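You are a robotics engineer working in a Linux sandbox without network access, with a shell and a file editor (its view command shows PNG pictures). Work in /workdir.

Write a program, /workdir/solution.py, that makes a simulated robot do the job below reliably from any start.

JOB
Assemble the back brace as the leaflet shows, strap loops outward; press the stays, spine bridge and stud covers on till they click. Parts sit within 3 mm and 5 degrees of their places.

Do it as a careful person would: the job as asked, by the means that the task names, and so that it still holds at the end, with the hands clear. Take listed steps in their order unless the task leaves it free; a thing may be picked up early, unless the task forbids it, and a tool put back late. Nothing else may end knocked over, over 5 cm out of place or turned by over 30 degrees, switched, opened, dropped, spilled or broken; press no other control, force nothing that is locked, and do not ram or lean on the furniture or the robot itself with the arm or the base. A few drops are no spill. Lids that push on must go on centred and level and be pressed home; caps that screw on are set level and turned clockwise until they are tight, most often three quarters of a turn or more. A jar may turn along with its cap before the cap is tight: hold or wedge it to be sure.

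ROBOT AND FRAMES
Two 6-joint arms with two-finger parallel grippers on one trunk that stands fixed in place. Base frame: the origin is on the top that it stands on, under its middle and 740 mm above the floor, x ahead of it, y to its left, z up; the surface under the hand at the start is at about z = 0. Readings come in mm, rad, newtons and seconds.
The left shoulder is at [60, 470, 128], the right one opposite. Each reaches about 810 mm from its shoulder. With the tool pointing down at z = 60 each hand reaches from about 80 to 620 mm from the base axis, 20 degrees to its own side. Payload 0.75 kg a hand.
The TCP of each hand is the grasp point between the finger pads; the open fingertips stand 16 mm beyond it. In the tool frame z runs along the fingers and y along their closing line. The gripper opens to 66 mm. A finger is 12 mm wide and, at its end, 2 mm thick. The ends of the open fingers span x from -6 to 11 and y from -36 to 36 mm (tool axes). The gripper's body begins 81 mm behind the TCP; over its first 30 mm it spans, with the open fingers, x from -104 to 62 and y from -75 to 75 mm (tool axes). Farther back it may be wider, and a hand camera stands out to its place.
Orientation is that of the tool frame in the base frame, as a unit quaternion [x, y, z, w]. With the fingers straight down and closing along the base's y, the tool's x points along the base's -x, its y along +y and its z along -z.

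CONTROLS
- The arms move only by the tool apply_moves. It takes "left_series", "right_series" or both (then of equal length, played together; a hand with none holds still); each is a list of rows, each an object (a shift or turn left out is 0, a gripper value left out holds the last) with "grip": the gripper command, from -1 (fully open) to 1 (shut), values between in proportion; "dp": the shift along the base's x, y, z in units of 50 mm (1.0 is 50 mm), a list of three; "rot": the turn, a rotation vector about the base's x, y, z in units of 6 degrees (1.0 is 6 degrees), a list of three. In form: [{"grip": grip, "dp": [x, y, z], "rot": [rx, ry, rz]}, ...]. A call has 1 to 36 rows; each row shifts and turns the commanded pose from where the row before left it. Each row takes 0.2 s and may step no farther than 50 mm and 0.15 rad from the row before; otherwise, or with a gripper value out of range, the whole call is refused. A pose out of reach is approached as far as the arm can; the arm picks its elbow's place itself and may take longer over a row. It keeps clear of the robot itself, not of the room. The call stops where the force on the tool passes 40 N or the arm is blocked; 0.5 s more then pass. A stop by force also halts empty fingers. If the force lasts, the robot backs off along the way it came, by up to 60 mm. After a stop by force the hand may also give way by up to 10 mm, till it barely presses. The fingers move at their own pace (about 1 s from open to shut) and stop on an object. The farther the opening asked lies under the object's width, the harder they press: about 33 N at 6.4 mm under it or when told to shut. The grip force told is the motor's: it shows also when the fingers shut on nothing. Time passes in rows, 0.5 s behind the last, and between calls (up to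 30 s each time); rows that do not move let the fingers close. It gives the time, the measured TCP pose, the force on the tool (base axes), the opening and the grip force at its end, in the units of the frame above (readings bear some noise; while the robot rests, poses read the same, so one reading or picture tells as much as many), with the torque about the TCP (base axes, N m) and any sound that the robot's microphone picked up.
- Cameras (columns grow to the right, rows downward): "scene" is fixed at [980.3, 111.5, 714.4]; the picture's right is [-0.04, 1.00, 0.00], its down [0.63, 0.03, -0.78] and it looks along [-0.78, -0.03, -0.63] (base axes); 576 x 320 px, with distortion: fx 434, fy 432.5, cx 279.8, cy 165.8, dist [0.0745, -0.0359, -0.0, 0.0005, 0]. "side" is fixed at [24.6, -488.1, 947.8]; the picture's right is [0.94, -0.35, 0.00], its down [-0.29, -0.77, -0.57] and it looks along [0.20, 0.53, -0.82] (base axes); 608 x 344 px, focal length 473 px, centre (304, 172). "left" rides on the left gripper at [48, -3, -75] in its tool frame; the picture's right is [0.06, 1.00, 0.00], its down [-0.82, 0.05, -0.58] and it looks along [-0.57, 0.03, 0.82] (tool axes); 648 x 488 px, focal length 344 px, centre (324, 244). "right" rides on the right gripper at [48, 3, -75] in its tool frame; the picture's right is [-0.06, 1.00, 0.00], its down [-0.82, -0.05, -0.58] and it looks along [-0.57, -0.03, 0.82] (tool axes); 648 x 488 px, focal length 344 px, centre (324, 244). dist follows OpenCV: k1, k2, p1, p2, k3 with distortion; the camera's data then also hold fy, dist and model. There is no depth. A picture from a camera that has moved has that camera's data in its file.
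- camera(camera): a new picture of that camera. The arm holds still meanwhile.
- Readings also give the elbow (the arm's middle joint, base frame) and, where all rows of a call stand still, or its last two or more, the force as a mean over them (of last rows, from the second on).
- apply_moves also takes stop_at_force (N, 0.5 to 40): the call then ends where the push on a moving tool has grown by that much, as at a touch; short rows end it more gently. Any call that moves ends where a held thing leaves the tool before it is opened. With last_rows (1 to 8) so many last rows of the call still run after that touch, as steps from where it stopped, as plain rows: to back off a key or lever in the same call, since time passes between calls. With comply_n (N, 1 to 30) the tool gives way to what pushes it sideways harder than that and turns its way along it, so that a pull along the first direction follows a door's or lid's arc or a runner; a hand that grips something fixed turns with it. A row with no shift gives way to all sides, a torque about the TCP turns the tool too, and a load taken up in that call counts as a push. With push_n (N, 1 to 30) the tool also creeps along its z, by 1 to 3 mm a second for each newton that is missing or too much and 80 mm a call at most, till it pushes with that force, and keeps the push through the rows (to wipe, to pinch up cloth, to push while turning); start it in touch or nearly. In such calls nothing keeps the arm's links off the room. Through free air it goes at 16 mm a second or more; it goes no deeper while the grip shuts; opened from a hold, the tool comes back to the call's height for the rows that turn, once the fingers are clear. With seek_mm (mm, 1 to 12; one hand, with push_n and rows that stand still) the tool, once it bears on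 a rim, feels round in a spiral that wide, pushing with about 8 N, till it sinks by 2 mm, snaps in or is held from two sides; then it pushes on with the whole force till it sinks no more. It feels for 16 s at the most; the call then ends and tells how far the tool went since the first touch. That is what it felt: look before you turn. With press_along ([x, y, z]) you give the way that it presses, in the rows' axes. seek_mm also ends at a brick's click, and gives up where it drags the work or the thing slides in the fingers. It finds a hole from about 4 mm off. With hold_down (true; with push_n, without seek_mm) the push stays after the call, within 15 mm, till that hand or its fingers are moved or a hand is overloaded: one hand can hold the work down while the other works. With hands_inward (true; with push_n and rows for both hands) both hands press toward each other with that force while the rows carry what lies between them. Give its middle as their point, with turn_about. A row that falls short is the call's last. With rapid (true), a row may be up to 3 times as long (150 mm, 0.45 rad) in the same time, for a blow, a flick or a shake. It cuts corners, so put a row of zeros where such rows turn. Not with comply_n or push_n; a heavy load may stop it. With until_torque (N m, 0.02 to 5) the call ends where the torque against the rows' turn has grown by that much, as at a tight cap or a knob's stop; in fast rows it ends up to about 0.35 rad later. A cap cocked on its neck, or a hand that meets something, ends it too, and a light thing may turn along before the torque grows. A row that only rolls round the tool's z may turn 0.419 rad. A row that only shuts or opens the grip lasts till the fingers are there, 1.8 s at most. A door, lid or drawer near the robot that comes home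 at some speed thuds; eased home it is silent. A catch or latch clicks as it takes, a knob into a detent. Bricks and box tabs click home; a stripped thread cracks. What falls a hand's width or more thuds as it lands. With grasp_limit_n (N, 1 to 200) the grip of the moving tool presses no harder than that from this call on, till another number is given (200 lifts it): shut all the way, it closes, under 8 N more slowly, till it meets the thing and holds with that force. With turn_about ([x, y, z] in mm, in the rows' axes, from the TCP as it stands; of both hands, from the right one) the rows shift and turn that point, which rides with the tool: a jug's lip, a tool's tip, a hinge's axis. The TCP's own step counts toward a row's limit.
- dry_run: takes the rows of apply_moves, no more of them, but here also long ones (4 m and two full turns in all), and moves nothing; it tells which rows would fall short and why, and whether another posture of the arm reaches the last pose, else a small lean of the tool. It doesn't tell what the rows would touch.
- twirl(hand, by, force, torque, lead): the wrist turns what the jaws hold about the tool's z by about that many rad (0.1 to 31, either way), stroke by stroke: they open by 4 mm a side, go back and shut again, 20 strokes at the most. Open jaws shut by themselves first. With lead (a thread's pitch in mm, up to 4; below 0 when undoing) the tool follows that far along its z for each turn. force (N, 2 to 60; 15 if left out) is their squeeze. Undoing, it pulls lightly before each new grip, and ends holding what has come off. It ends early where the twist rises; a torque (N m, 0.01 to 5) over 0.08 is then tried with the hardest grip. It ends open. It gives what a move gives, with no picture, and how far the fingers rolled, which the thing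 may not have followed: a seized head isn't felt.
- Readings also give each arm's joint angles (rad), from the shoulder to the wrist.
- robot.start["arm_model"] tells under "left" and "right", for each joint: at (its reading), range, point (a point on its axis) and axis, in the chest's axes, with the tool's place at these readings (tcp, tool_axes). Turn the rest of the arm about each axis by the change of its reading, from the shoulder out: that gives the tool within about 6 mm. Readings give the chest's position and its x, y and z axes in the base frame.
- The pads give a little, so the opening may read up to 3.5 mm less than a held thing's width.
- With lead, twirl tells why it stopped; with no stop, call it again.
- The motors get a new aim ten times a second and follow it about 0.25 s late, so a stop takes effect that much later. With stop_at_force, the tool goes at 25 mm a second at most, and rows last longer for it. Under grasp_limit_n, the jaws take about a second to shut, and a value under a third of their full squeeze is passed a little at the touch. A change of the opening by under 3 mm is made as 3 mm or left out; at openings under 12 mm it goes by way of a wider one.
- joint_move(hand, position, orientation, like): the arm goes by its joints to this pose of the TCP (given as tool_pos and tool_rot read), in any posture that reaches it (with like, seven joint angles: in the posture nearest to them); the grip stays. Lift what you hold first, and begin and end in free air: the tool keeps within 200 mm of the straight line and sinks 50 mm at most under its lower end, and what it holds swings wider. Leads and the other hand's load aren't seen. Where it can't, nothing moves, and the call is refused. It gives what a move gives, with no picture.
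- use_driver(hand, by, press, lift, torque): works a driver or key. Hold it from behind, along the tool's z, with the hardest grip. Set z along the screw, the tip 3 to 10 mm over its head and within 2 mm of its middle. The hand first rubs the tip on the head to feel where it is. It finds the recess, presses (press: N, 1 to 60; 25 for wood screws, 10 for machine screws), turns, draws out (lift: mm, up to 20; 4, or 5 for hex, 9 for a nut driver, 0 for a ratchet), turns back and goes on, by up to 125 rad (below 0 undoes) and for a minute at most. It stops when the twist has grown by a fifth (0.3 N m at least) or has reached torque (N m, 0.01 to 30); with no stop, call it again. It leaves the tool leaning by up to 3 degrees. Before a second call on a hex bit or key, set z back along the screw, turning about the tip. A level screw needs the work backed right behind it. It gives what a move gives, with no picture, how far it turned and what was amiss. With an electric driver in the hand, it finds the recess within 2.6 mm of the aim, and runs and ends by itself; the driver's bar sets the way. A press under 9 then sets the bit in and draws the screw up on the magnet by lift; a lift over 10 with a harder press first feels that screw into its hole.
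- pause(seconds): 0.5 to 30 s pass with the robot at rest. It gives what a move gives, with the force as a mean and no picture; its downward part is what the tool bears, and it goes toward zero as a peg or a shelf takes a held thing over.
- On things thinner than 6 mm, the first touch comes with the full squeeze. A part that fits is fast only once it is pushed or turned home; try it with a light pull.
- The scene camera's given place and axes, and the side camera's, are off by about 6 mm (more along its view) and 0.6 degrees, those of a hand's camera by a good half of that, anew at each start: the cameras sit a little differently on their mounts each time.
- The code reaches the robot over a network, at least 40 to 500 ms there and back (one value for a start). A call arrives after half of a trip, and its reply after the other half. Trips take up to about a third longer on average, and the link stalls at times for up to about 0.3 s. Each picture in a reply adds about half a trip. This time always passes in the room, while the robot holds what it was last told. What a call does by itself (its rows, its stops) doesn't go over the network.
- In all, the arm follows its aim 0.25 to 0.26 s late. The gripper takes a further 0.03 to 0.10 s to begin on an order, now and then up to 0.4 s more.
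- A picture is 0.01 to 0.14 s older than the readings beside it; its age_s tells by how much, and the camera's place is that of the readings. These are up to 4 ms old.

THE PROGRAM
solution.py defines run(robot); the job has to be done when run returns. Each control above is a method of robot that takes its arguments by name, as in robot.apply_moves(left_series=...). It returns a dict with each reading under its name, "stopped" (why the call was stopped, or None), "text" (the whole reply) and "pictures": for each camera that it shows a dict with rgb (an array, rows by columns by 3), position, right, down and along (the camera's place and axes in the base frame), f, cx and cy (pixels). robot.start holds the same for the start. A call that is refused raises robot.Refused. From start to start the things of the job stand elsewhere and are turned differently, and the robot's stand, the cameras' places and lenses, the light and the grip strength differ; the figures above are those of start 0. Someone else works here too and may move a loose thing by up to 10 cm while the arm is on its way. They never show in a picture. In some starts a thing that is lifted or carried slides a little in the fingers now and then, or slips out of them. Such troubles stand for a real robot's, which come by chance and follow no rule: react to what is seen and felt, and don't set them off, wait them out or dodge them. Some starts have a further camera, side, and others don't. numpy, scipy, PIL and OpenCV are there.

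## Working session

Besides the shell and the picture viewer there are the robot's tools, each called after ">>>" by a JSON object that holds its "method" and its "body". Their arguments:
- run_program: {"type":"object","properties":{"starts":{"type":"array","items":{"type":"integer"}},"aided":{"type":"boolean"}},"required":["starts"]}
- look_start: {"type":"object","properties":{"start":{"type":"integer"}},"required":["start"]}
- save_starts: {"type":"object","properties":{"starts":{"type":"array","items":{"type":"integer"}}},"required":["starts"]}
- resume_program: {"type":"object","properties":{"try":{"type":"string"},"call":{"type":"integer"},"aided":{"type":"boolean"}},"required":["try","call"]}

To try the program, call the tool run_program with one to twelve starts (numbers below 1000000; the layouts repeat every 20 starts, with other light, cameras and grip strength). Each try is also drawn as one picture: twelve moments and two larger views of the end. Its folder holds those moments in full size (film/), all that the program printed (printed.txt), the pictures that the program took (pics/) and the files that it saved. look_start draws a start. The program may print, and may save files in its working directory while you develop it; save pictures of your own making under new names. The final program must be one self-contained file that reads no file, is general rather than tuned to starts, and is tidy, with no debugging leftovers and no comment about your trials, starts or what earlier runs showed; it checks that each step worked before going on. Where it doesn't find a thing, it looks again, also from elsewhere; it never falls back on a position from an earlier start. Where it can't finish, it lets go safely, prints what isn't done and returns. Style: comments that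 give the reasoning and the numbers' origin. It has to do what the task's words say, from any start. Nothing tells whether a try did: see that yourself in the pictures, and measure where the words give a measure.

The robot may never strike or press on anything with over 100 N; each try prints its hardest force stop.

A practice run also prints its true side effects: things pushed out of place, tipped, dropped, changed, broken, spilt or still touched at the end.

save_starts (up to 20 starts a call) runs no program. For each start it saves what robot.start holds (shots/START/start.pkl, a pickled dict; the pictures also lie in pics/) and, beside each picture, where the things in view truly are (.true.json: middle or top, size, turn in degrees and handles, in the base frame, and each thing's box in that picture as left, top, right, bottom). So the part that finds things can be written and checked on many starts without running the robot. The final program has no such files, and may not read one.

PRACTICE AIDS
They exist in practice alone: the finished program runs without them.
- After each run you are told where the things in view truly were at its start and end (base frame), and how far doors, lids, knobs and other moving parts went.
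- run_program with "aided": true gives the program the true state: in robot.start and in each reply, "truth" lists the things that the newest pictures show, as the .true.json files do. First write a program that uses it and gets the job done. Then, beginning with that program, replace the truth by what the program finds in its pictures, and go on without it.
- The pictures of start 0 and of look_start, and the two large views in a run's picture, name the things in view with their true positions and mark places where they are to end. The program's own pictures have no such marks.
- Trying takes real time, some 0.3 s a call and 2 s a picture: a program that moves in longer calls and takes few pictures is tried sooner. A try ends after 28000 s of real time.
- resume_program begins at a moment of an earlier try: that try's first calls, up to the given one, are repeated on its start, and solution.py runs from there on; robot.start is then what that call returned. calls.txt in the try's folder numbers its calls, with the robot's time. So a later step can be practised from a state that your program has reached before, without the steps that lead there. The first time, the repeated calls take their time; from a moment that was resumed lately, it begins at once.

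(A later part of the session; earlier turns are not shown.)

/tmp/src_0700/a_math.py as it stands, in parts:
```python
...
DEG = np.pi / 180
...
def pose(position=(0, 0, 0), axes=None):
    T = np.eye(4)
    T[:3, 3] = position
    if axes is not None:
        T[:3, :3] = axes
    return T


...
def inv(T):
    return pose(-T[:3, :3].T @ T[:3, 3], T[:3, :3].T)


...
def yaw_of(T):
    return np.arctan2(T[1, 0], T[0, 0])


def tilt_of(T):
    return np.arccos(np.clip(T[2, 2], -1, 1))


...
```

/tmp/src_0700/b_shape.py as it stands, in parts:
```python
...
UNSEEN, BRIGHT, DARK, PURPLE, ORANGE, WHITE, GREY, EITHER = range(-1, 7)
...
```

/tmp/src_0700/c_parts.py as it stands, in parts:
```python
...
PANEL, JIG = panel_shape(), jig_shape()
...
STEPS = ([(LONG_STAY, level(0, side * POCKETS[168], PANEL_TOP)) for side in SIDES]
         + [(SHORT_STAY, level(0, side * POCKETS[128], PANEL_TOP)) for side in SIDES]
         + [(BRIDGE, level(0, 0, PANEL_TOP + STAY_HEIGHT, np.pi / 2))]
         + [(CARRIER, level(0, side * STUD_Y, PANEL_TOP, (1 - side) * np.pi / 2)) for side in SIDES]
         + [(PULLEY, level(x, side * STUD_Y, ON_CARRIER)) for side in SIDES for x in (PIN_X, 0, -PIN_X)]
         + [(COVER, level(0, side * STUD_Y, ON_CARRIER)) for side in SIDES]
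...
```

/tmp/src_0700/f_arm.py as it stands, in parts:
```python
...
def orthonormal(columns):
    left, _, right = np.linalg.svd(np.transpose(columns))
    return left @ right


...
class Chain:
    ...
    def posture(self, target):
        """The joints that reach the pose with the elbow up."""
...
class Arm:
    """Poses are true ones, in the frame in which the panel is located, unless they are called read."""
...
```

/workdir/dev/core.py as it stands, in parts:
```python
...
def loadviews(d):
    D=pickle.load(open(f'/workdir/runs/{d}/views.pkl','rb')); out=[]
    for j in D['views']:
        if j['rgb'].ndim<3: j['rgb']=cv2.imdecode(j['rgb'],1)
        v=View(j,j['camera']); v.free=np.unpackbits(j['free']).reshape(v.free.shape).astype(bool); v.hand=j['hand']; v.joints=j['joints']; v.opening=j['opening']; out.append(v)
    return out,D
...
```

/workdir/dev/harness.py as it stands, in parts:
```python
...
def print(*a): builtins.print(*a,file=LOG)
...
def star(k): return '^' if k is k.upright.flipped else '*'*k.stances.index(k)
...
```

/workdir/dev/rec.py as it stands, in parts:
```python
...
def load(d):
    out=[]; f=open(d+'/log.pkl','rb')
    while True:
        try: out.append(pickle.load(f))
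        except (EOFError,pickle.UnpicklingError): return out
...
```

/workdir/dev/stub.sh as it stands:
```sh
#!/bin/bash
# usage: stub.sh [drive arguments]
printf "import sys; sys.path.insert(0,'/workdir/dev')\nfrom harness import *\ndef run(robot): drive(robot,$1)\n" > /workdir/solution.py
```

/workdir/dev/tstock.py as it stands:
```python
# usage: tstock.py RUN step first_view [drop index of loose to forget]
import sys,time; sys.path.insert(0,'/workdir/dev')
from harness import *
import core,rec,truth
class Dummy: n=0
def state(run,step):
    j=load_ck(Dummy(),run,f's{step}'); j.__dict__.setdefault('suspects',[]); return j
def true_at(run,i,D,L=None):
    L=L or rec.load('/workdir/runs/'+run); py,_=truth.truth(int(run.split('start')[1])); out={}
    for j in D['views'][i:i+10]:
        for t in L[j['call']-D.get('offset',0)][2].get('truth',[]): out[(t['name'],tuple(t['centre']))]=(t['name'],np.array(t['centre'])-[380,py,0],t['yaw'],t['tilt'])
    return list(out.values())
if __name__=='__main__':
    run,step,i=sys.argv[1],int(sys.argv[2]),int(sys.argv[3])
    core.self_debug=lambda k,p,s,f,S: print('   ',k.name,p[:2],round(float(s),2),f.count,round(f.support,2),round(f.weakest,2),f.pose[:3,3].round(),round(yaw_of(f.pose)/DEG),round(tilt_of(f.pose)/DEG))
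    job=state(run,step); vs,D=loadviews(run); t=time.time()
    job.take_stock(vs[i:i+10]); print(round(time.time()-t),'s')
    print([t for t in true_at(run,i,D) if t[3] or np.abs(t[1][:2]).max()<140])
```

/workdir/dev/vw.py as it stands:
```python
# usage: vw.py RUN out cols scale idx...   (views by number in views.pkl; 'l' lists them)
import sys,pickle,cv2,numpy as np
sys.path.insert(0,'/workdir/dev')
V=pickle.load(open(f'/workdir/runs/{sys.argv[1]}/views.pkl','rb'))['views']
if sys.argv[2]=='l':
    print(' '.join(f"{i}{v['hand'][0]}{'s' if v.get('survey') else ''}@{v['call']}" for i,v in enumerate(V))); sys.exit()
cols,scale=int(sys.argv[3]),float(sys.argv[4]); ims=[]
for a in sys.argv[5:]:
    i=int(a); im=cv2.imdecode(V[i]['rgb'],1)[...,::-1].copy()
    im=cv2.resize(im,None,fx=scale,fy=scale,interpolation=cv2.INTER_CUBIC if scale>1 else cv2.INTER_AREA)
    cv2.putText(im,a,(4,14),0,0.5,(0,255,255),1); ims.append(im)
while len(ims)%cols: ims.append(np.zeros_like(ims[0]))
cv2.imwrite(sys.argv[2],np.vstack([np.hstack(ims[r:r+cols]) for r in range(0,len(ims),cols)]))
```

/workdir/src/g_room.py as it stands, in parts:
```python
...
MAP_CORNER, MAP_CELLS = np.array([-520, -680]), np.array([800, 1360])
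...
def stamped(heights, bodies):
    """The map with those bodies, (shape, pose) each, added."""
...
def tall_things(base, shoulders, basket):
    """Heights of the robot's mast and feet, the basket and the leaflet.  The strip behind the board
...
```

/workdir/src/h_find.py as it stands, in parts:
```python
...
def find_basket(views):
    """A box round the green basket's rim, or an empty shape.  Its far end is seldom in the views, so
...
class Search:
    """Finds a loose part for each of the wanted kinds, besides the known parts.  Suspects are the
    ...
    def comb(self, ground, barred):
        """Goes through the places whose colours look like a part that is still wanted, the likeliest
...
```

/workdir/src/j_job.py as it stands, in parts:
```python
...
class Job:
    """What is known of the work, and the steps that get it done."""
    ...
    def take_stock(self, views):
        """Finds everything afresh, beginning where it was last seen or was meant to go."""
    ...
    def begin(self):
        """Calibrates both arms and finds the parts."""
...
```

>>> {"method": "run_program", "body": {"starts": [103,110,104,101,106]}}

```text
start 103: the program ran to its end; ended at 2200 s after 1140 calls; force stops 0; side effects: none; picture: runs/041_start103/film.png
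truly, at the start (base frame, mm): pulley carrier middle [320.0, -52.0, 22.0], turned -90.0 degrees; lace pulley middle [283.0, -186.0, 13.0], turned -94.0 degrees; lace pulley middle [178.0, -133.0, 9.0], turned 104.0 degrees; lace pulley middle [109.0, -75.0, 4.0], turned 141.0 degrees; pulley cover middle [457.0, -185.0, 16.0], turned 88.0 degrees; pulley carrier middle [405.0, 272.0, 24.0], turned -90.0 degrees; lace pulley middle [141.0, -179.0, 4.0], turned 98.0 degrees; lace pulley middle [142.0, 35.0, 4.0], turned 139.0 degrees; lace pulley middle [120.0, 120.0, 4.0], turned 111.0 degrees; pulley cover middle [365.0, -268.0, 16.0], turned 90.0 degrees; short stay middle [405.0, 426.0, 21.0], turned -90.0 degrees; long stay middle [405.0, 470.0, 21.0], turned -90.0 degrees; long stay middle [405.0, 382.0, 21.0], turned -90.0 degrees; short stay middle [405.0, 338.0, 21.0], turned -90.0 degrees; stud cover middle [238.0, 394.0, 15.0], turned -35.0 degrees; stud cover middle [141.0, 363.0, 6.0], turned 160.0 degrees
truly, at the end (base frame, mm): pulley carrier middle [380.0, 8.0, 20.0], turned -90.0 degrees; lace pulley middle [349.0, 16.0, 22.0], turned -123.0 degrees; lace pulley middle [411.0, 16.0, 22.0], turned 166.0 degrees; lace pulley middle [350.0, 196.0, 22.0], turned -160.0 degrees; pulley cover middle [380.0, 196.0, 25.0], turned -90.0 degrees; pulley carrier middle [380.0, 204.0, 20.0], turned 90.0 degrees; lace pulley middle [380.0, 16.0, 22.0], turned 96.0 degrees; lace pulley middle [380.0, 196.0, 22.0], turned -175.0 degrees; lace pulley middle [411.0, 196.0, 22.0], turned 155.0 degrees; pulley cover middle [380.0, 16.0, 25.0], turned 90.0 degrees; short stay middle [380.0, 154.0, 17.0], turned -90.0 degrees; long stay middle [380.0, 122.0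, 17.0], turned -90.0 degrees; long stay middle [380.0, 90.0, 17.0], turned -90.0 degrees; short stay middle [380.0, 58.0, 17.0], turned -90.0 degrees; stud cover middle [440.0, 196.0, 38.0], turned -36.0 degrees; stud cover middle [320.0, 196.0, 38.0], turned 162.0 degrees
Trouble in step 14: the right arm was stopped: stopped in row 7 (right hand): the held thing left the tool; the commanded pose is now the measured one.
Trouble in step 14: the right arm was stopped: stopped in row 8 (right hand): the held thing left the tool; the commanded pose is now the measured one.
Trouble in step 18: the left arm is not where it was sent.
The brace is assembled.

start 110: the program ran to its end; ended at 1668 s after 969 calls; force stops 0; side effects: none; picture: runs/041_start110/film.png
truly, at the start (base frame, mm): pulley carrier middle [405.0, -128.0, 24.0], turned -90.0 degrees; lace pulley middle [178.0, -182.0, 9.0], turned -1.0 degrees; lace pulley middle [230.0, -36.0, 13.0], turned 51.0 degrees; lace pulley middle [145.0, -40.0, 4.0], turned 88.0 degrees; pulley cover middle [374.0, -210.0, 16.0], turned 69.0 degrees; pulley carrier middle [405.0, 222.0, 24.0], turned -90.0 degrees; lace pulley middle [156.0, 2.0, 4.0], turned -123.0 degrees; lace pulley middle [188.0, -93.0, 13.0], turned -36.0 degrees; lace pulley middle [248.0, -241.0, 13.0], turned -173.0 degrees; pulley cover middle [405.0, -290.0, 24.0], turned -90.0 degrees; short stay middle [405.0, 376.0, 21.0], turned -90.0 degrees; long stay middle [405.0, 420.0, 21.0], turned -90.0 degrees; long stay middle [405.0, 332.0, 21.0], turned -90.0 degrees; short stay middle [405.0, 288.0, 21.0], turned -90.0 degrees; stud cover middle [144.0, 344.0, 6.0], turned 89.0 degrees; stud cover middle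 [150.0, 214.0, 6.0], turned 20.0 degrees
truly, at the end (base frame, mm): pulley carrier middle [380.0, -43.0, 20.0], turned -91.0 degrees; lace pulley middle [380.0, -35.0, 22.0], turned 44.0 degrees; lace pulley middle [381.0, 145.0, 22.0], turned 83.0 degrees; lace pulley middle [351.0, 145.0, 22.0], turned 151.0 degrees; pulley cover middle [381.0, 145.0, 25.0], turned -91.0 degrees; pulley carrier middle [381.0, 153.0, 20.0], turned 90.0 degrees; lace pulley middle [412.0, 145.0, 22.0], turned -77.0 degrees; lace pulley middle [411.0, -36.0, 22.0], turned -67.0 degrees; lace pulley middle [349.0, -36.0, 22.0], turned 170.0 degrees; pulley cover middle [379.0, -35.0, 25.0], turned -90.0 degrees; short stay middle [381.0, 103.0, 17.0], turned -90.0 degrees; long stay middle [380.0, 71.0, 17.0], turned -90.0 degrees; long stay middle [380.0, 39.0, 17.0], turned -91.0 degrees; short stay middle [380.0, 7.0, 17.0], turned -91.0 degrees; stud cover middle [321.0, 146.0, 38.0], turned 102.0 degrees; stud cover middle [319.0, -34.0, 38.0], turned 65.0 degrees
Trouble in step 6: the left arm was stopped: stopped in row 4 (left hand): the held thing left the tool; the commanded pose is now the measured one.
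Trouble in step 14: the fingers met something on the way down to the pulley cover.
The brace is assembled.

start 104: the program ran to its end; ended at 2113 s after 1108 calls; force stops 6, the hardest at 42 N; side effects: none; picture: runs/041_start104/film.png
truly, at the start (base frame, mm): pulley carrier middle [405.0, -228.0, 24.0], turned -90.0 degrees; lace pulley middle [114.0, -104.0, 4.0], turned -58.0 degrees; lace pulley middle [270.0, -227.0, 13.0], turned -70.0 degrees; lace pulley middle [251.0, -342.0, 13.0], turned -47.0 degrees; pulley cover middle [425.0, -296.0, 20.0], turned 96.0 degrees; pulley carrier middle [405.0, 122.0, 24.0], turned -90.0 degrees; lace pulley middle [145.0, -163.0, 4.0], turned 121.0 degrees; lace pulley middle [149.0, -331.0, 4.0], turned -116.0 degrees; lace pulley middle [158.0, -251.0, 4.0], turned 166.0 degrees; pulley cover middle [506.0, -371.0, 17.0], turned 98.0 degrees; short stay middle [405.0, 276.0, 21.0], turned -90.0 degrees; long stay middle [405.0, 320.0, 21.0], turned -90.0 degrees; long stay middle [405.0, 232.0, 21.0], turned -90.0 degrees; short stay middle [405.0, 188.0, 21.0], turned -90.0 degrees; stud cover middle [248.0, 90.0, 15.0], turned 31.0 degrees; stud cover middle [148.0, 289.0, 6.0], turned -34.0 degrees
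truly, at the end (base frame, mm): pulley carrier middle [405.0, -228.0, 24.0], turned -90.0 degrees; lace pulley middle [114.0, -104.0, 4.0], turned -58.0 degrees; lace pulley middle [270.0, -227.0, 13.0], turned -70.0 degrees; lace pulley middle [251.0, -342.0, 13.0], turned -47.0 degrees; pulley cover middle [425.0, -296.0, 20.0], turned 96.0 degrees; pulley carrier middle [405.0, 122.0, 24.0], turned -90.0 degrees; lace pulley middle [145.0, -163.0, 4.0], turned 121.0 degrees; lace pulley middle [149.0, -331.0, 4.0], turned -116.0 degrees; lace pulley middle [158.0, -251.0, 4.0], turned 166.0 degrees; pulley cover middle [506.0, -370.0, 17.0], turned 98.0 degrees; short stay middle [359.0, -62.0, 17.0], turned -90.0 degrees; long stay middle [379.0, -30.0, 17.0], turned -90.0 degrees; long stay middle [405.0, 232.0, 21.0], turned -90.0 degrees; short stay middle [405.0, 188.0, 21.0], turned -90.0 degrees; stud cover middle [248.0, 90.0, 15.0], turned 31.0 degrees; stud cover middle [148.0, 289.0, 6.0], turned -34.0 degrees
Trouble in step 2: the long stay would not go on.
Trouble in step 2: the right arm was stopped: stopped in row 2 (right hand): the force on the tool passed its limit at 41 N (the readings are from after the stop); the commanded pose is now the measured one.
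Trouble in step 2: the right arm was stopped: stopped in row 5 (right hand): the force on the tool passed its limit at 42 N (the readings are from after the stop); the commanded pose is now the measured one.
Trouble in step 2: the right arm was stopped: stopped in row 2 (right hand): the force on the tool passed its limit at 41 N (the readings are from after the stop); the commanded pose is now the measured one.
Trouble in step 2: the long stay does not sit at its place.
Trouble in step 2: the right arm was stopped: stopped in row 2 (right hand): the force on the tool passed its limit at 42 N (the readings are from after the stop); the commanded pose is now the measured one.
Trouble in step 2: the long stay is no longer where it was.
Trouble in step 2: the right arm was stopped: stopped in row 2 (right hand): the force on the tool passed its limit at 40 N (the readings are from after the stop); the commanded pose is now the measured one.
Trouble in step 2: the long stay is no longer where it was.
Trouble in step 2: the long stay is no longer where it was.
Trouble in step 2: the long stay does not sit at its place.
Trouble in step 2: the right arm was stopped: stopped in row 5 (right hand): the force on the tool passed its limit at 40 N (the readings are from after the stop); the commanded pose is now the measured one.
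Giving up: step 2 failed 12 times.
Not fitted: long stay (step 2), short stay (step 3), short stay (step 4), spine bridge (step 5), pulley carrier (step 6), pulley carrier (step 7), pulley (step 8), pulley (step 9), pulley (step 10), pulley (step 11), pulley (step 12), pulley (step 13), pulley cover (step 14), pulley cover (step 15), stud cover (step 16), stud cover (step 17), stud cover (step 18), stud cover (step 19).

start 101: the program ran to its end; ended at 1442 s after 972 calls; force stops 0; side effects: none; picture: runs/041_start101/film.png
truly, at the start (base frame, mm): pulley carrier middle [405.0, -228.0, 24.0], turned -90.0 degrees; lace pulley middle [169.0, -236.0, 4.0], turned 46.0 degrees; lace pulley middle [193.0, -339.0, 13.0], turned -40.0 degrees; lace pulley middle [194.0, -178.0, 13.0], turned -165.0 degrees; pulley cover middle [405.0, -315.0, 24.0], turned -90.0 degrees; pulley carrier middle [405.0, 122.0, 24.0], turned -90.0 degrees; lace pulley middle [158.0, 15.0, 4.0], turned 162.0 degrees; lace pulley middle [64.0, -124.0, 4.0], turned -101.0 degrees; lace pulley middle [168.0, -117.0, 4.0], turned 172.0 degrees; pulley cover middle [436.0, -399.0, 16.0], turned 103.0 degrees; short stay middle [405.0, 276.0, 21.0], turned -90.0 degrees; long stay middle [405.0, 320.0, 21.0], turned -90.0 degrees; long stay middle [405.0, 232.0, 21.0], turned -90.0 degrees; short stay middle [405.0, 188.0, 21.0], turned -90.0 degrees; stud cover middle [49.0, 155.0, 6.0], turned -102.0 degrees; stud cover middle [219.0, 284.0, 15.0], turned 115.0 degrees
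truly, at the end (base frame, mm): pulley carrier middle [381.0, -143.0, 20.0], turned -90.0 degrees; lace pulley middle [380.0, -135.0, 22.0], turned 76.0 degrees; lace pulley middle [349.0, -135.0, 22.0], turned -57.0 degrees; lace pulley middle [412.0, -135.0, 22.0], turned 165.0 degrees; pulley cover middle [381.0, 46.0, 25.0], turned -90.0 degrees; pulley carrier middle [381.0, 54.0, 20.0], turned 90.0 degrees; lace pulley middle [412.0, 46.0, 22.0], turned -168.0 degrees; lace pulley middle [351.0, 45.0, 22.0], turned 5.0 degrees; lace pulley middle [382.0, 45.0, 22.0], turned -143.0 degrees; pulley cover middle [381.0, -135.0, 25.0], turned 90.0 degrees; short stay middle [381.0, 4.0, 17.0], turned -90.0 degrees; long stay middle [381.0, -28.0, 17.0], turned -90.0 degrees; long stay middle [381.0, -60.0, 17.0], turned -90.0 degrees; short stay middle [381.0, -92.0, 17.0], turned 90.0 degrees; stud cover middle [321.0, 46.0, 38.0], turned -71.0 degrees; stud cover middle [441.0, 46.0, 38.0], turned 85.0 degrees
The brace is assembled.

start 106: the program ran to its end; ended at 1380 s after 972 calls; force stops 0; side effects: none; picture: runs/041_start106/film.png
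truly, at the start (base frame, mm): pulley carrier middle [405.0, -228.0, 24.0], turned -90.0 degrees; lace pulley middle [160.0, -108.0, 4.0], turned -154.0 degrees; lace pulley middle [189.0, -320.0, 13.0], turned 143.0 degrees; lace pulley middle [223.0, -250.0, 13.0], turned -169.0 degrees; pulley cover middle [405.0, -315.0, 24.0], turned -90.0 degrees; pulley carrier middle [405.0, 122.0, 24.0], turned -90.0 degrees; lace pulley middle [282.0, -202.0, 13.0], turned -166.0 degrees; lace pulley middle [148.0, -258.0, 4.0], turned 145.0 degrees; lace pulley middle [148.0, -176.0, 4.0], turned 85.0 degrees; pulley cover middle [405.0, -390.0, 24.0], turned -90.0 degrees; short stay middle [405.0, 276.0, 21.0], turned -90.0 degrees; long stay middle [405.0, 320.0, 21.0], turned -90.0 degrees; long stay middle [405.0, 232.0, 21.0], turned -90.0 degrees; short stay middle [405.0, 188.0, 21.0], turned -90.0 degrees; stud cover middle [279.0, 232.0, 15.0], turned 73.0 degrees; stud cover middle [233.0, 91.0, 15.0], turned 133.0 degrees
truly, at the end (base frame, mm): pulley carrier middle [382.0, -144.0, 20.0], turned -90.0 degrees; lace pulley middle [411.0, 44.0, 22.0], turned -124.0 degrees; lace pulley middle [351.0, -136.0, 22.0], turned 128.0 degrees; lace pulley middle [413.0, -135.0, 22.0], turned 163.0 degrees; pulley cover middle [380.0, 45.0, 25.0], turned -90.0 degrees; pulley carrier middle [380.0, 52.0, 20.0], turned 90.0 degrees; lace pulley middle [350.0, 43.0, 22.0], turned -166.0 degrees; lace pulley middle [381.0, -136.0, 22.0], turned 101.0 degrees; lace pulley middle [380.0, 44.0, 22.0], turned 115.0 degrees; pulley cover middle [381.0, -136.0, 25.0], turned -89.0 degrees; short stay middle [381.0, 2.0, 17.0], turned -90.0 degrees; long stay middle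 [381.0, -30.0, 17.0], turned -90.0 degrees; long stay middle [381.0, -62.0, 17.0], turned -90.0 degrees; short stay middle [381.0, -94.0, 17.0], turned 90.0 degrees; stud cover middle [441.0, -135.0, 38.0], turned 11.0 degrees; stud cover middle [321.0, -136.0, 38.0], turned 104.0 degrees
The brace is assembled.
```

```bash
cd /workdir; ls runs/041_start104 runs/041_start104/pics | head -30; ls runs/041_start104/pics | wc -l; dev/stub.sh "until=0"
```

```text
runs/041_start104:
calls.txt
film
film.png
pics
printed.txt
solution.py

runs/041_start104/pics:
000_left.json
000_left.png
000_right.json
000_right.png
000_scene.json
000_scene.png
000_side.json
000_side.png
008_left.json
008_left.png
011_left.json
011_left.png
014_left.json
014_left.png
017_left.json
017_left.png
020_left.json
020_left.png
022_left.json
022_left.png
025_left.json
378
```

>>> {"method": "run_program", "body": {"starts": [104], "aided": true}}

```text
start 104: the program ran to its end; ended at 169 s after 58 calls; force stops 0; side effects: none; picture: runs/042_start104/film.png
truly, at the start (base frame, mm): pulley carrier middle [405.0, -228.0, 24.0], turned -90.0 degrees; lace pulley middle [114.0, -104.0, 4.0], turned -58.0 degrees; lace pulley middle [270.0, -227.0, 13.0], turned -70.0 degrees; lace pulley middle [251.0, -342.0, 13.0], turned -47.0 degrees; pulley cover middle [425.0, -296.0, 20.0], turned 96.0 degrees; pulley carrier middle [405.0, 122.0, 24.0], turned -90.0 degrees; lace pulley middle [145.0, -163.0, 4.0], turned 121.0 degrees; lace pulley middle [149.0, -331.0, 4.0], turned -116.0 degrees; lace pulley middle [158.0, -251.0, 4.0], turned 166.0 degrees; pulley cover middle [506.0, -371.0, 17.0], turned 98.0 degrees; short stay middle [405.0, 276.0, 21.0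], turned -90.0 degrees; long stay middle [405.0, 320.0, 21.0], turned -90.0 degrees; long stay middle [405.0, 232.0, 21.0], turned -90.0 degrees; short stay middle [405.0, 188.0, 21.0], turned -90.0 degrees; stud cover middle [248.0, 90.0, 15.0], turned 31.0 degrees; stud cover middle [148.0, 289.0, 6.0], turned -34.0 degrees
truly, at the end (base frame, mm): pulley carrier middle [405.0, -228.0, 24.0], turned -90.0 degrees; lace pulley middle [114.0, -104.0, 4.0], turned -58.0 degrees; lace pulley middle [270.0, -227.0, 13.0], turned -70.0 degrees; lace pulley middle [251.0, -342.0, 13.0], turned -47.0 degrees; pulley cover middle [425.0, -296.0, 20.0], turned 96.0 degrees; pulley carrier middle [405.0, 122.0, 24.0], turned -90.0 degrees; lace pulley middle [145.0, -163.0, 4.0], turned 121.0 degrees; lace pulley middle [149.0, -331.0, 4.0], turned -116.0 degrees; lace pulley middle [158.0, -251.0, 4.0], turned 166.0 degrees; pulley cover middle [506.0, -371.0, 17.0], turned 98.0 degrees; short stay middle [405.0, 276.0, 21.0], turned -90.0 degrees; long stay middle [405.0, 320.0, 21.0], turned -90.0 degrees; long stay middle [405.0, 232.0, 21.0], turned -90.0 degrees; short stay middle [405.0, 188.0, 21.0], turned -90.0 degrees; stud cover middle [248.0, 90.0, 15.0], turned 31.0 degrees; stud cover middle [148.0, 289.0, 6.0], turned -34.0 degrees
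Not fitted: long stay (step 1), long stay (step 2), short stay (step 3
done 0 cpu 34 MB 339
```

```bash
cd /workdir; head -3 runs/042_start104/log.txt; python dev/vw.py 042_start104 l; cat > /tmp/t6.py <<'EOF'
import sys; sys.path.insert(0,'/workdir/dev')
from tstock import *
run=sys.argv[1]
vs,D=loadviews(run); idx=[i for i,j in enumerate(D['views']) if j.get('survey')][:10]; vs=[vs[i] for i in idx]
core.self_debug=lambda k,p,s,f,S: k.tint==WHITE and print('   ',k.name+star(k),p[:2],round(float(s),2),f.count,round(f.support,2),round(f.weakest,2),round(f.balance),f.pose[:3,3].round(),round(yaw_of(f.pose)/DEG),round(tilt_of(f.pose)/DEG))
tall=tall_things(D['stands'][0],[(60,470,0),(60,-470,0)],find_basket(vs))
ground=stamped(np.zeros(MAP_CELLS,np.float32),[(JIG,np.eye(4)),(PANEL,np.eye(4))])
S=Search(vs,[k for k,_ in STEPS],[],[]); S.comb(ground,tall>8)
print([(p.kind.name,p.pose[:3,3].round()) for p in S.found if p.kind.tint==WHITE])
EOF
python /tmp/t6.py 042_start104 | head -20
```

```text
   stock 19 of 19 [('pley', -266, -59, 0, 0), ('pley', -235, -118, 0, 0), ('pley', -222, -206, 0, 0), ('sver', -156, 226, 9, 0), ('sver', -132, 135, 8, 0), ('pley', -232, -286, 0, 0), ('sver', -172, 275, 9, 0), ('sver', -232, 335, 0, 0), ('sdge', -155, 0, 16, 0), ('pley', -129, -297, 9, 0), ('ltay', 25, 277, 16, 0), ('stay', 25, 233, 16, 0), ('pley', -110, -182, 9, 0), ('ltay', 25, 366, 16, 0), ('stay', 24, 322, 17, 0), ('pver', 46, -251, 12, 3), ('pier', 25, 175, 16, 0), ('pver', 129, -325, 6, 6), ('pier', 25, -175, 16, 0)]
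Not fitted: long stay (step 1), long stay (step 2), short stay (step 3), short stay (step 4), spine bridge (step 5), pulley carrier (step 6), pulley carrier (step 7), pulley (step 8), pulley (step 9), pulley (step 10), pulley (step 11), pulley (step 12), pulley (step 13), pulley cover (step 14), pulley cover (step 15), stud cover (step 16), stud cover (step 17), stud cover (step 18), stud cover (step 19).
done 0 cpu 34 MB 339
0l@6 1l@8 2l@10 3l@12 4l@14 5l@16 6l@18 7ls@21 8ls@23 9ls@25 10ls@27 11ls@29 12r@32 13r@34 14r@36 15r@38 16r@40 17r@42 18r@44 19rs@47 20rs@49 21rs@51 22rs@53 23rs@55
    long stay [ 26. 278.] 4.7 341 1.0 1.0 323 [ 25. 277.  16.] 0 0
    short stay [ 30. 232.] 4.67 208 1.0 1.0 201 [ 25. 233.  16.] 0 0
    long stay [ 44. 232.] 1.96 248 0.84 0.43 162 [ 42. 234.  16.] 0 0
    long stay [ 26. 364.] 4.22 276 0.99 0.99 269 [ 25. 366.  16.] 0 0
    short stay [ 28. 318.] 4.12 127 0.98 1.0 121 [ 24. 322.  17.] 0 0
[('long stay', array([ 25., 277.,  16.])), ('short stay', array([ 25., 233.,  16.])), ('long stay', array([ 25., 366.,  16.])), ('short stay', array([ 24., 322.,  17.]))]
```

```bash
cd /workdir; ls runs/041_start104/pics | grep png | sed -n 5,70p | tr '\n' ' '; head -30 runs/041_start104/calls.txt | tr '\n' ';'; echo; head -30 runs/042_start104/calls.txt | tr '\n' ';'; cat mont.py
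```

```text
008_left.png 011_left.png 014_left.png 017_left.png 020_left.png 022_left.png 025_left.png 029_left.png 031_left.png 034_left.png 036_left.png 039_left.png 043_right.png 046_right.png 049_right.png 052_right.png 055_right.png 057_right.png 060_right.png 064_right.png 066_right.png 068_right.png 071_right.png 073_right.png 077_left.png 092_left.png 1004_right.png 1006_right.png 1008_right.png 1010_right.png 1012_right.png 1015_left.png 1017_left.png 1019_left.png 1022_left.png 1024_left.png 1027_right.png 1032_right.png 1034_right.png 1036_right.png 1038_right.png 1040_right.png 1043_left.png 1045_left.png 1047_left.png 1049_left.png 1051_left.png 1055_right.png 1067_right.png 1083_right.png 1088_right.png 1090_right.png 1092_right.png 1094_right.png 1096_right.png 1099_left.png 1101_left.png 1103_left.png 1105_left.png 1107_left.png 1111_right.png 1124_right.png 112_left.png 1141_right.png 144_left.png 159_left.png 1 1.1 s joint_move;2 2.5 s joint_move;3 6.4 s apply_moves;4 9.0 s apply_moves;5 12.8 s apply_moves;6 13.2 s camera;7 19.0 s apply_moves;8 19.4 s camera;9 27.0 s apply_moves;10 27.5 s camera;11 33.0 s apply_moves;12 33.5 s camera;13 38.5 s apply_moves;14 38.9 s camera;15 42.8 s apply_moves;16 43.3 s camera;17 48.3 s apply_moves;18 48.9 s camera;19 51.0 s apply_moves;20 55.8 s apply_moves;21 56.3 s camera;22 58.5 s apply_moves;23 59.0 s camera;24 61.4 s apply_moves;25 61.9 s camera;26 64.3 s apply_moves;27 64.8 s camera;28 67.3 s apply_moves;29 67.7 s camera;30 72.1 s apply_moves;
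1 1.1 s joint_move;2 2.5 s joint_move;3 6.5 s apply_moves;4 9.1 s apply_moves;5 12.8 s apply_moves;6 13.3 s camera;7 19.3 s apply_moves;8 19.7 s camera;9 27.5 s apply_moves;10 27.9 s camera;11 33.3 s apply_moves;12 33.8 s camera;13 38.8 s apply_moves;14 39.2 s camera;15 46.5 s apply_moves;16 47.0 s camera;17 53.9 s apply_moves;18 54.3 s camera;19 56.6 s apply_moves;20 59.2 s apply_moves;21 59.8 s camera;22 62.1 s apply_moves;23 62.6 s camera;24 65.2 s apply_moves;25 65.7 s camera;26 68.1 s apply_moves;27 68.6 s camera;28 71.1 s apply_moves;29 71.6 s camera;30 76.2 s apply_moves;import sys, cv2, numpy as np
# usage: mont.py out cols scale rot files...
out,cols,scale,rot=sys.argv[1],int(sys.argv[2]),float(sys.argv[3]),int(sys.argv[4])
ims=[]
for f in sys.argv[5:]:
    im=cv2.imread(f)
    if rot: im=im[::-1,::-1].copy()
    im=cv2.resize(im,None,fx=scale,fy=scale,interpolation=cv2.INTER_CUBIC if scale>1 else cv2.INTER_AREA)
    cv2.putText(im,f.split('/')[-1][:-4],(4,14),0,0.5,(0,255,255),1)
    ims.append(im)
H=max(i.shape[0] for i in ims);W=max(i.shape[1] for i in ims)
ims=[np.pad(i,((0,H-i.shape[0]),(0,W-i.shape[1]),(0,0))) for i in ims]
while len(ims)%cols: ims.append(np.zeros_like(ims[0]))
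cv2.imwrite(out,np.vstack([np.hstack(ims[r:r+cols]) for r in range(0,len(ims),cols)]))
```

```bash
cd /workdir/runs/041_start104/pics; ls | grep png | sort -n | sed -n 26,48p | tr '\n' ' '; python /workdir/mont.py /tmp/v.png 4 0.55 0 029_left.png 031_left.png 034_left.png 036_left.png $(ls | grep png | sort -n | sed -n 29,40p)
```

```text
068_right.png 071_right.png 073_right.png 077_left.png 092_left.png 112_left.png 144_left.png 159_left.png 173_left.png 190_left.png 205_left.png 220_left.png 236_left.png 252_left.png 268_left.png 281_left.png 316_left.png 318_left.png 320_left.png 322_left.png 324_left.png 328_right.png 330_right.png 
```

View /tmp/v.png

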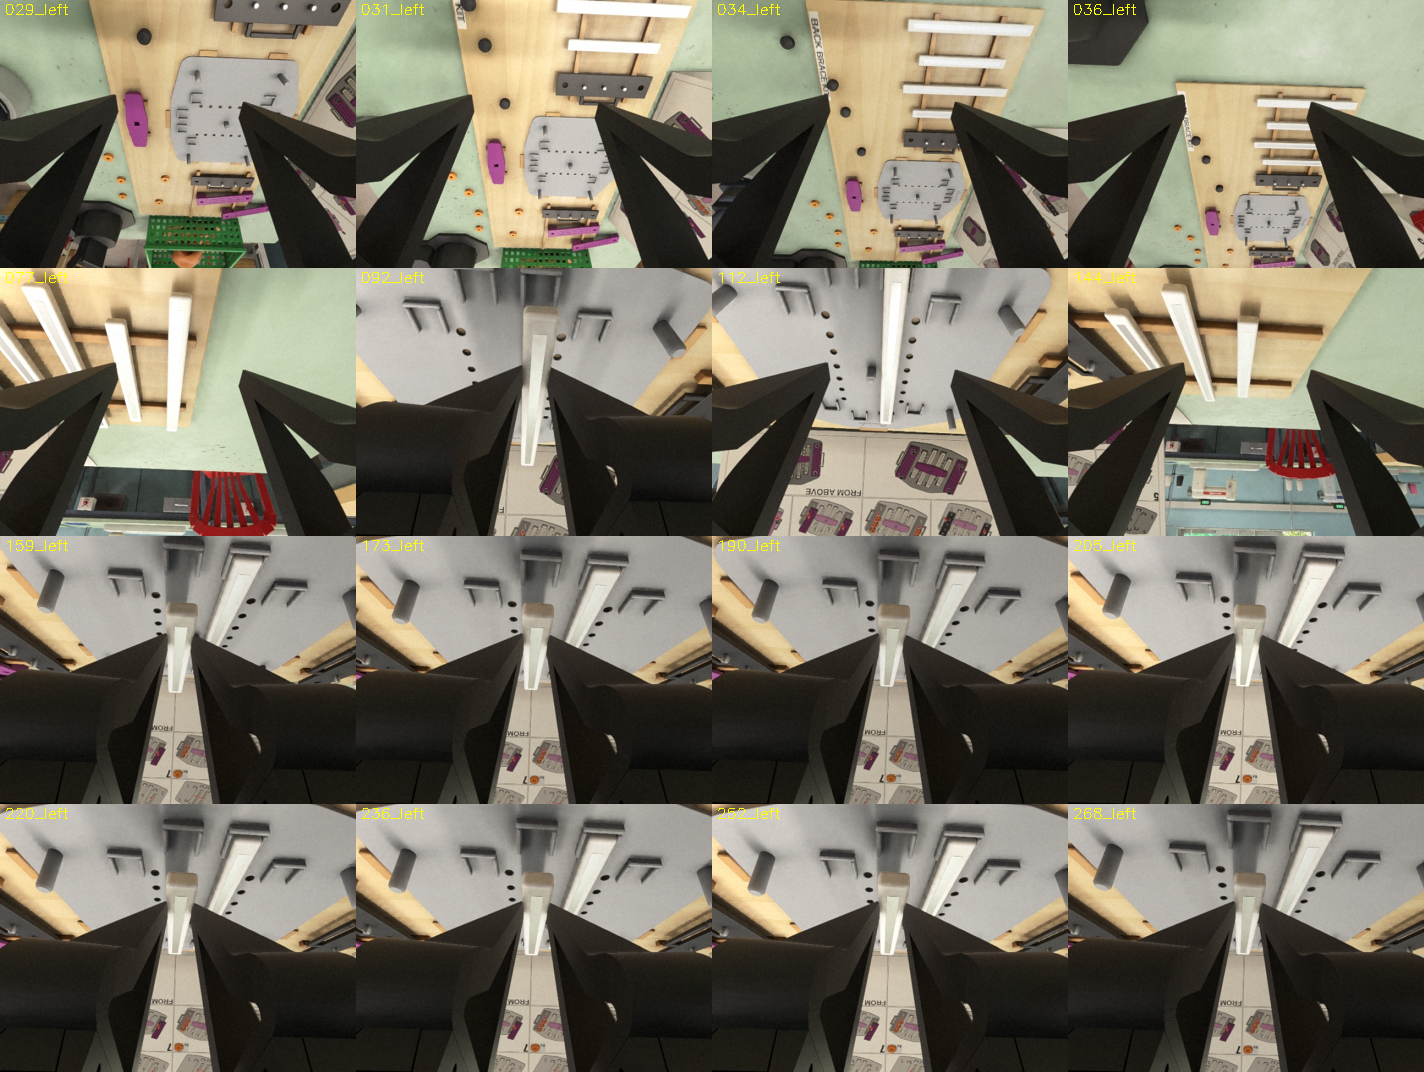

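>>> {"method": "save_starts", "body": {"starts": [104,103,110,101,106]}}

```text
shots/104: start.pkl, pics/000_scene.true.json, pics/000_right.true.json, pics/000_left.true.json, pics/000_side.true.json
shots/103: start.pkl, pics/000_scene.true.json, pics/000_right.true.json, pics/000_left.true.json, pics/000_side.true.json
shots/110: start.pkl, pics/000_scene.true.json, pics/000_right.true.json, pics/000_left.true.json, pics/000_side.true.json
shots/101: start.pkl, pics/000_scene.true.json, pics/000_right.true.json, pics/000_left.true.json, pics/000_side.true.json
shots/106: start.pkl, pics/000_scene.true.json, pics/000_right.true.json, pics/000_left.true.json, pics/000_side.true.json
```

```bash
cd /workdir; cat runs/041_start104/pics/029_left.json; cat dev/core.py
```

```text
{"position": [293.0, 163.1, 272.9], "right": [0.9985, 0.054, -0.0094], "down": [0.0465, -0.7428, 0.6678], "along": [0.029, -0.6673, -0.7442], "f": 344.0, "cx": 324.0, "cy": 244.0, "age_s": 0.019}import json
import glob,os
for _f in [os.path.basename(p)[:-3] for p in sorted(glob.glob('/workdir/src/*.py'))]: exec(compile(open(f'/workdir/src/{_f}.py').read(),f'/workdir/src/{_f}.py','exec'))
def loadview(path):
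    j=json.load(open(path[:-4]+'.json')); j['rgb']=cv2.imread(path)[:,:,::-1].copy()
    U,_,V=np.linalg.svd(np.array([j['right'],j['down'],j['along']]).T)
    v=View(j,pose(j['position'],U@V)); v.path=path; return v
def draw(view,fits,s=2):
    im=cv2.resize(view.rgb[:,:,::-1],None,fx=s,fy=s,interpolation=cv2.INTER_CUBIC)
    im[~cv2.resize(view.free.astype(np.uint8),None,fx=s,fy=s,interpolation=cv2.INTER_NEAREST).astype(bool),0]+=40
    for f in fits:
        if not f.count: continue
        k=0
        for v,e in f.sets:
            if v is view:
                for p,m in zip(e.pixel,f.miss[k:k+len(e)]):
                    cv2.circle(im,tuple(int(round(a)) for a in((p+0.5)*s-0.5)*16),16,(0,255,0) if abs(m)<0.6 else (255,255,0) if abs(m)<1.2 else (0,0,255),-1,cv2.LINE_AA,4)
            k+=len(e)
    return im
def nominal_mount(h):
    s=1 if h=='left' else -1
    return pose((47.9,-3*s,-74.5),rot(Z*-s*3.45*DEG)@rot(Y*-35*DEG)@np.array([[0,-1,0],[1,0,0],[0,0,1.]]))
def fit_mount(views,h,opening=66.):
    M=nominal_mount(h); vs=[]
    import copy
    for v in views: u=copy.copy(v); u.camera=np.eye(4); vs.append(u)
    # tool pose in the camera frame
    T=inv(M); A=np.eye(6); t=T[:3,3]; A[:3,3:]=-np.array([[0,-t[2],t[1]],[t[2],0,-t[0]],[-t[1],t[0],0]])
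    f=Fit(vs,[(finger_shape(opening),np.eye(4))],T,A@spread(2.2,2.2,4.5,.35,.35,.35)@A.T)
    return inv(f.pose),f
import pickle
def loadviews(d):
    D=pickle.load(open(f'/workdir/runs/{d}/views.pkl','rb')); out=[]
    for j in D['views']:
        if j['rgb'].ndim<3: j['rgb']=cv2.imdecode(j['rgb'],1)
        v=View(j,j['camera']); v.free=np.unpackbits(j['free']).reshape(v.free.shape).astype(bool); v.hand=j['hand']; v.joints=j['joints']; v.opening=j['opening']; out.append(v)
    return out,D
def topdown(views,z,x0=-380,x1=200,y0=-620,y1=620,s=1.0):
    """rows: x from far to near; columns: y from left to right (robot's view)"""
    xs=np.arange(x1,x0,-s); ys=np.arange(y1,y0,-s)
    P=np.stack([*np.meshgrid(xs,ys,indexing='ij'),np.full((len(xs),len(ys)),float(z))],-1)
    best=np.zeros(P.shape[:2]); im=np.zeros(P.shape,np.uint8)
    for v in views:
        px=v.project(P); d=P-v.camera[:3,3]; r=np.linalg.norm(d,axis=-1)
        w=v.shows(px)*(d@v.camera[:3,2]>20)*(-d[...,2]/r)**3
        c=cv2.remap(v.rgb,px.astype(np.float32),None,cv2.INTER_LINEAR)
        m=w>best; im[m]=c[m]; best[m]=w[m]
    return im[:,:,::-1].copy()
def grid(im,x0,x1,y0,y1,s,step=20):
    for x in range(int(np.ceil(x0/step)*step),int(x1),step):
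        r=int(round((x1-x)/s)); im[r,::4]=(255,0,0); cv2.putText(im,str(x),(1,r-2),0,.35,(200,0,0))
    for y in range(int(np.ceil(y0/step)*step)+step,int(y1),step):
        c=int(round((y1-y)/s)); im[::4,c]=(255,0,0); cv2.putText(im,str(y),(c+1,10),0,.35,(200,0,0))
    return im
```

```bash
cd /workdir; cat > dev/offline.py <<'EOF'
# replays the first look of a run of the built program from its pics: job,views=first_look(RUN)
import sys,glob,json; sys.path.insert(0,'/workdir/dev')
from harness import *
import core
class Fake:
    class Refused(Exception): pass
    n=0
    def __init__(s,run):
        s.start=pickle.load(open(f"/workdir/shots/{run.split('start')[1]}/start.pkl",'rb'))
        s.files=sorted((f for f in glob.glob(f'/workdir/runs/{run}/pics/*.png') if int(f.split('/')[-1].split('_')[0])),key=lambda f:int(f.split('/')[-1].split('_')[0]))
    def camera(s,camera):
        f=s.files.pop(0); s.last=f; assert camera in f,(camera,f); j=json.load(open(f[:-4]+'.json')); j['rgb']=cv2.imread(f)[:,:,::-1].copy()
        return dict(text='',pictures={camera:j})
    def joint_move(s,**k): return dict(text='')
def first_look(run):
    for name in('follow','send','slide'): setattr(Arm,name,lambda *a,**k:None)
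    Job.telling_view=lambda *a:None; Job.withdraw=Job.park=lambda *a:None
    look=Arm.look
    def near(self):
        j=json.load(open(self.robot.files[0][:-4]+'.json'))
        self.joints=self.chain.posture(pose(j['position'],orthonormal([j[k] for k in('right','down','along')]))@inv(self.read_mount)); return look(self)
    Arm.look=near
    job=Job(Fake(run)); got=[]; survey=Job.survey; Job.survey=lambda self,views=(): got.extend(views)
    job.begin(); Job.survey=survey
    return job,got
if __name__=='__main__':
    job,vs=first_look(sys.argv[1])
    core.self_debug=lambda k,p,s,f,S: k.tint==WHITE and print('   ',k.name+star(k),p[:2],round(float(s),2),f.count,round(f.support,2),round(f.weakest,2),round(f.balance),f.pose[:3,3].round(),round(yaw_of(f.pose)/DEG),round(tilt_of(f.pose)/DEG))
    job.take_stock(vs)
EOF
python dev/offline.py 041_start104 | cut -c1-700
```

```text
    short stay [ 30. 232.] 4.53 207 1.0 1.0 206 [ 25. 234.  16.] 0 0
    long stay [ 44. 232.] 1.96 247 0.83 0.44 161 [ 42. 234.  16.] 0 0
    long stay [ 26. 366.] 4.17 263 0.96 0.9 240 [ 24. 366.  16.] 0 0
    short stay [ 28. 318.] 4.11 136 0.99 1.0 132 [ 24. 322.  17.] 0 0
    long stay [ 44. 318.] 1.92 181 0.87 0.34 134 [ 41. 322.  17.] 0 0
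    short stay [ 10. 276.] 3.19 269 0.94 0.15 227 [ 11. 277.  16.] 0 0
    short stay [ 46. 278.] 3.06 276 0.95 0.35 236 [ 45. 277.  16.] 0 0
   stock 19 of 19 [('pley', -266, -59, 0, 0), ('pley', -222, -206, 0, 0), ('pley', -232, -286, 0, 0), ('pley', -235, -118, 0, 0), ('sver', -156, 226, 9, 0), ('sver', -132, 135, 9, 0), ('sver', -172, 275, 9, 0), ('sver', -233, 335, 0, 0), ('sdge', -155, 0, 17, 0), ('pley', -129, -297, 9, 0), ('stay', 25, 234, 16, 0), ('pley', -110, -182, 9, 0), ('ltay', 24, 366, 16, 0), ('ltay', 41, 322, 17, 0), ('pver', 45, -252, 12, 3), ('stay', 45, 277, 16, 0), ('pier', 25, 175, 16, 0), ('pver', 125, -326, 10, 8), ('pier', 25, -175, 16, 0)]
```

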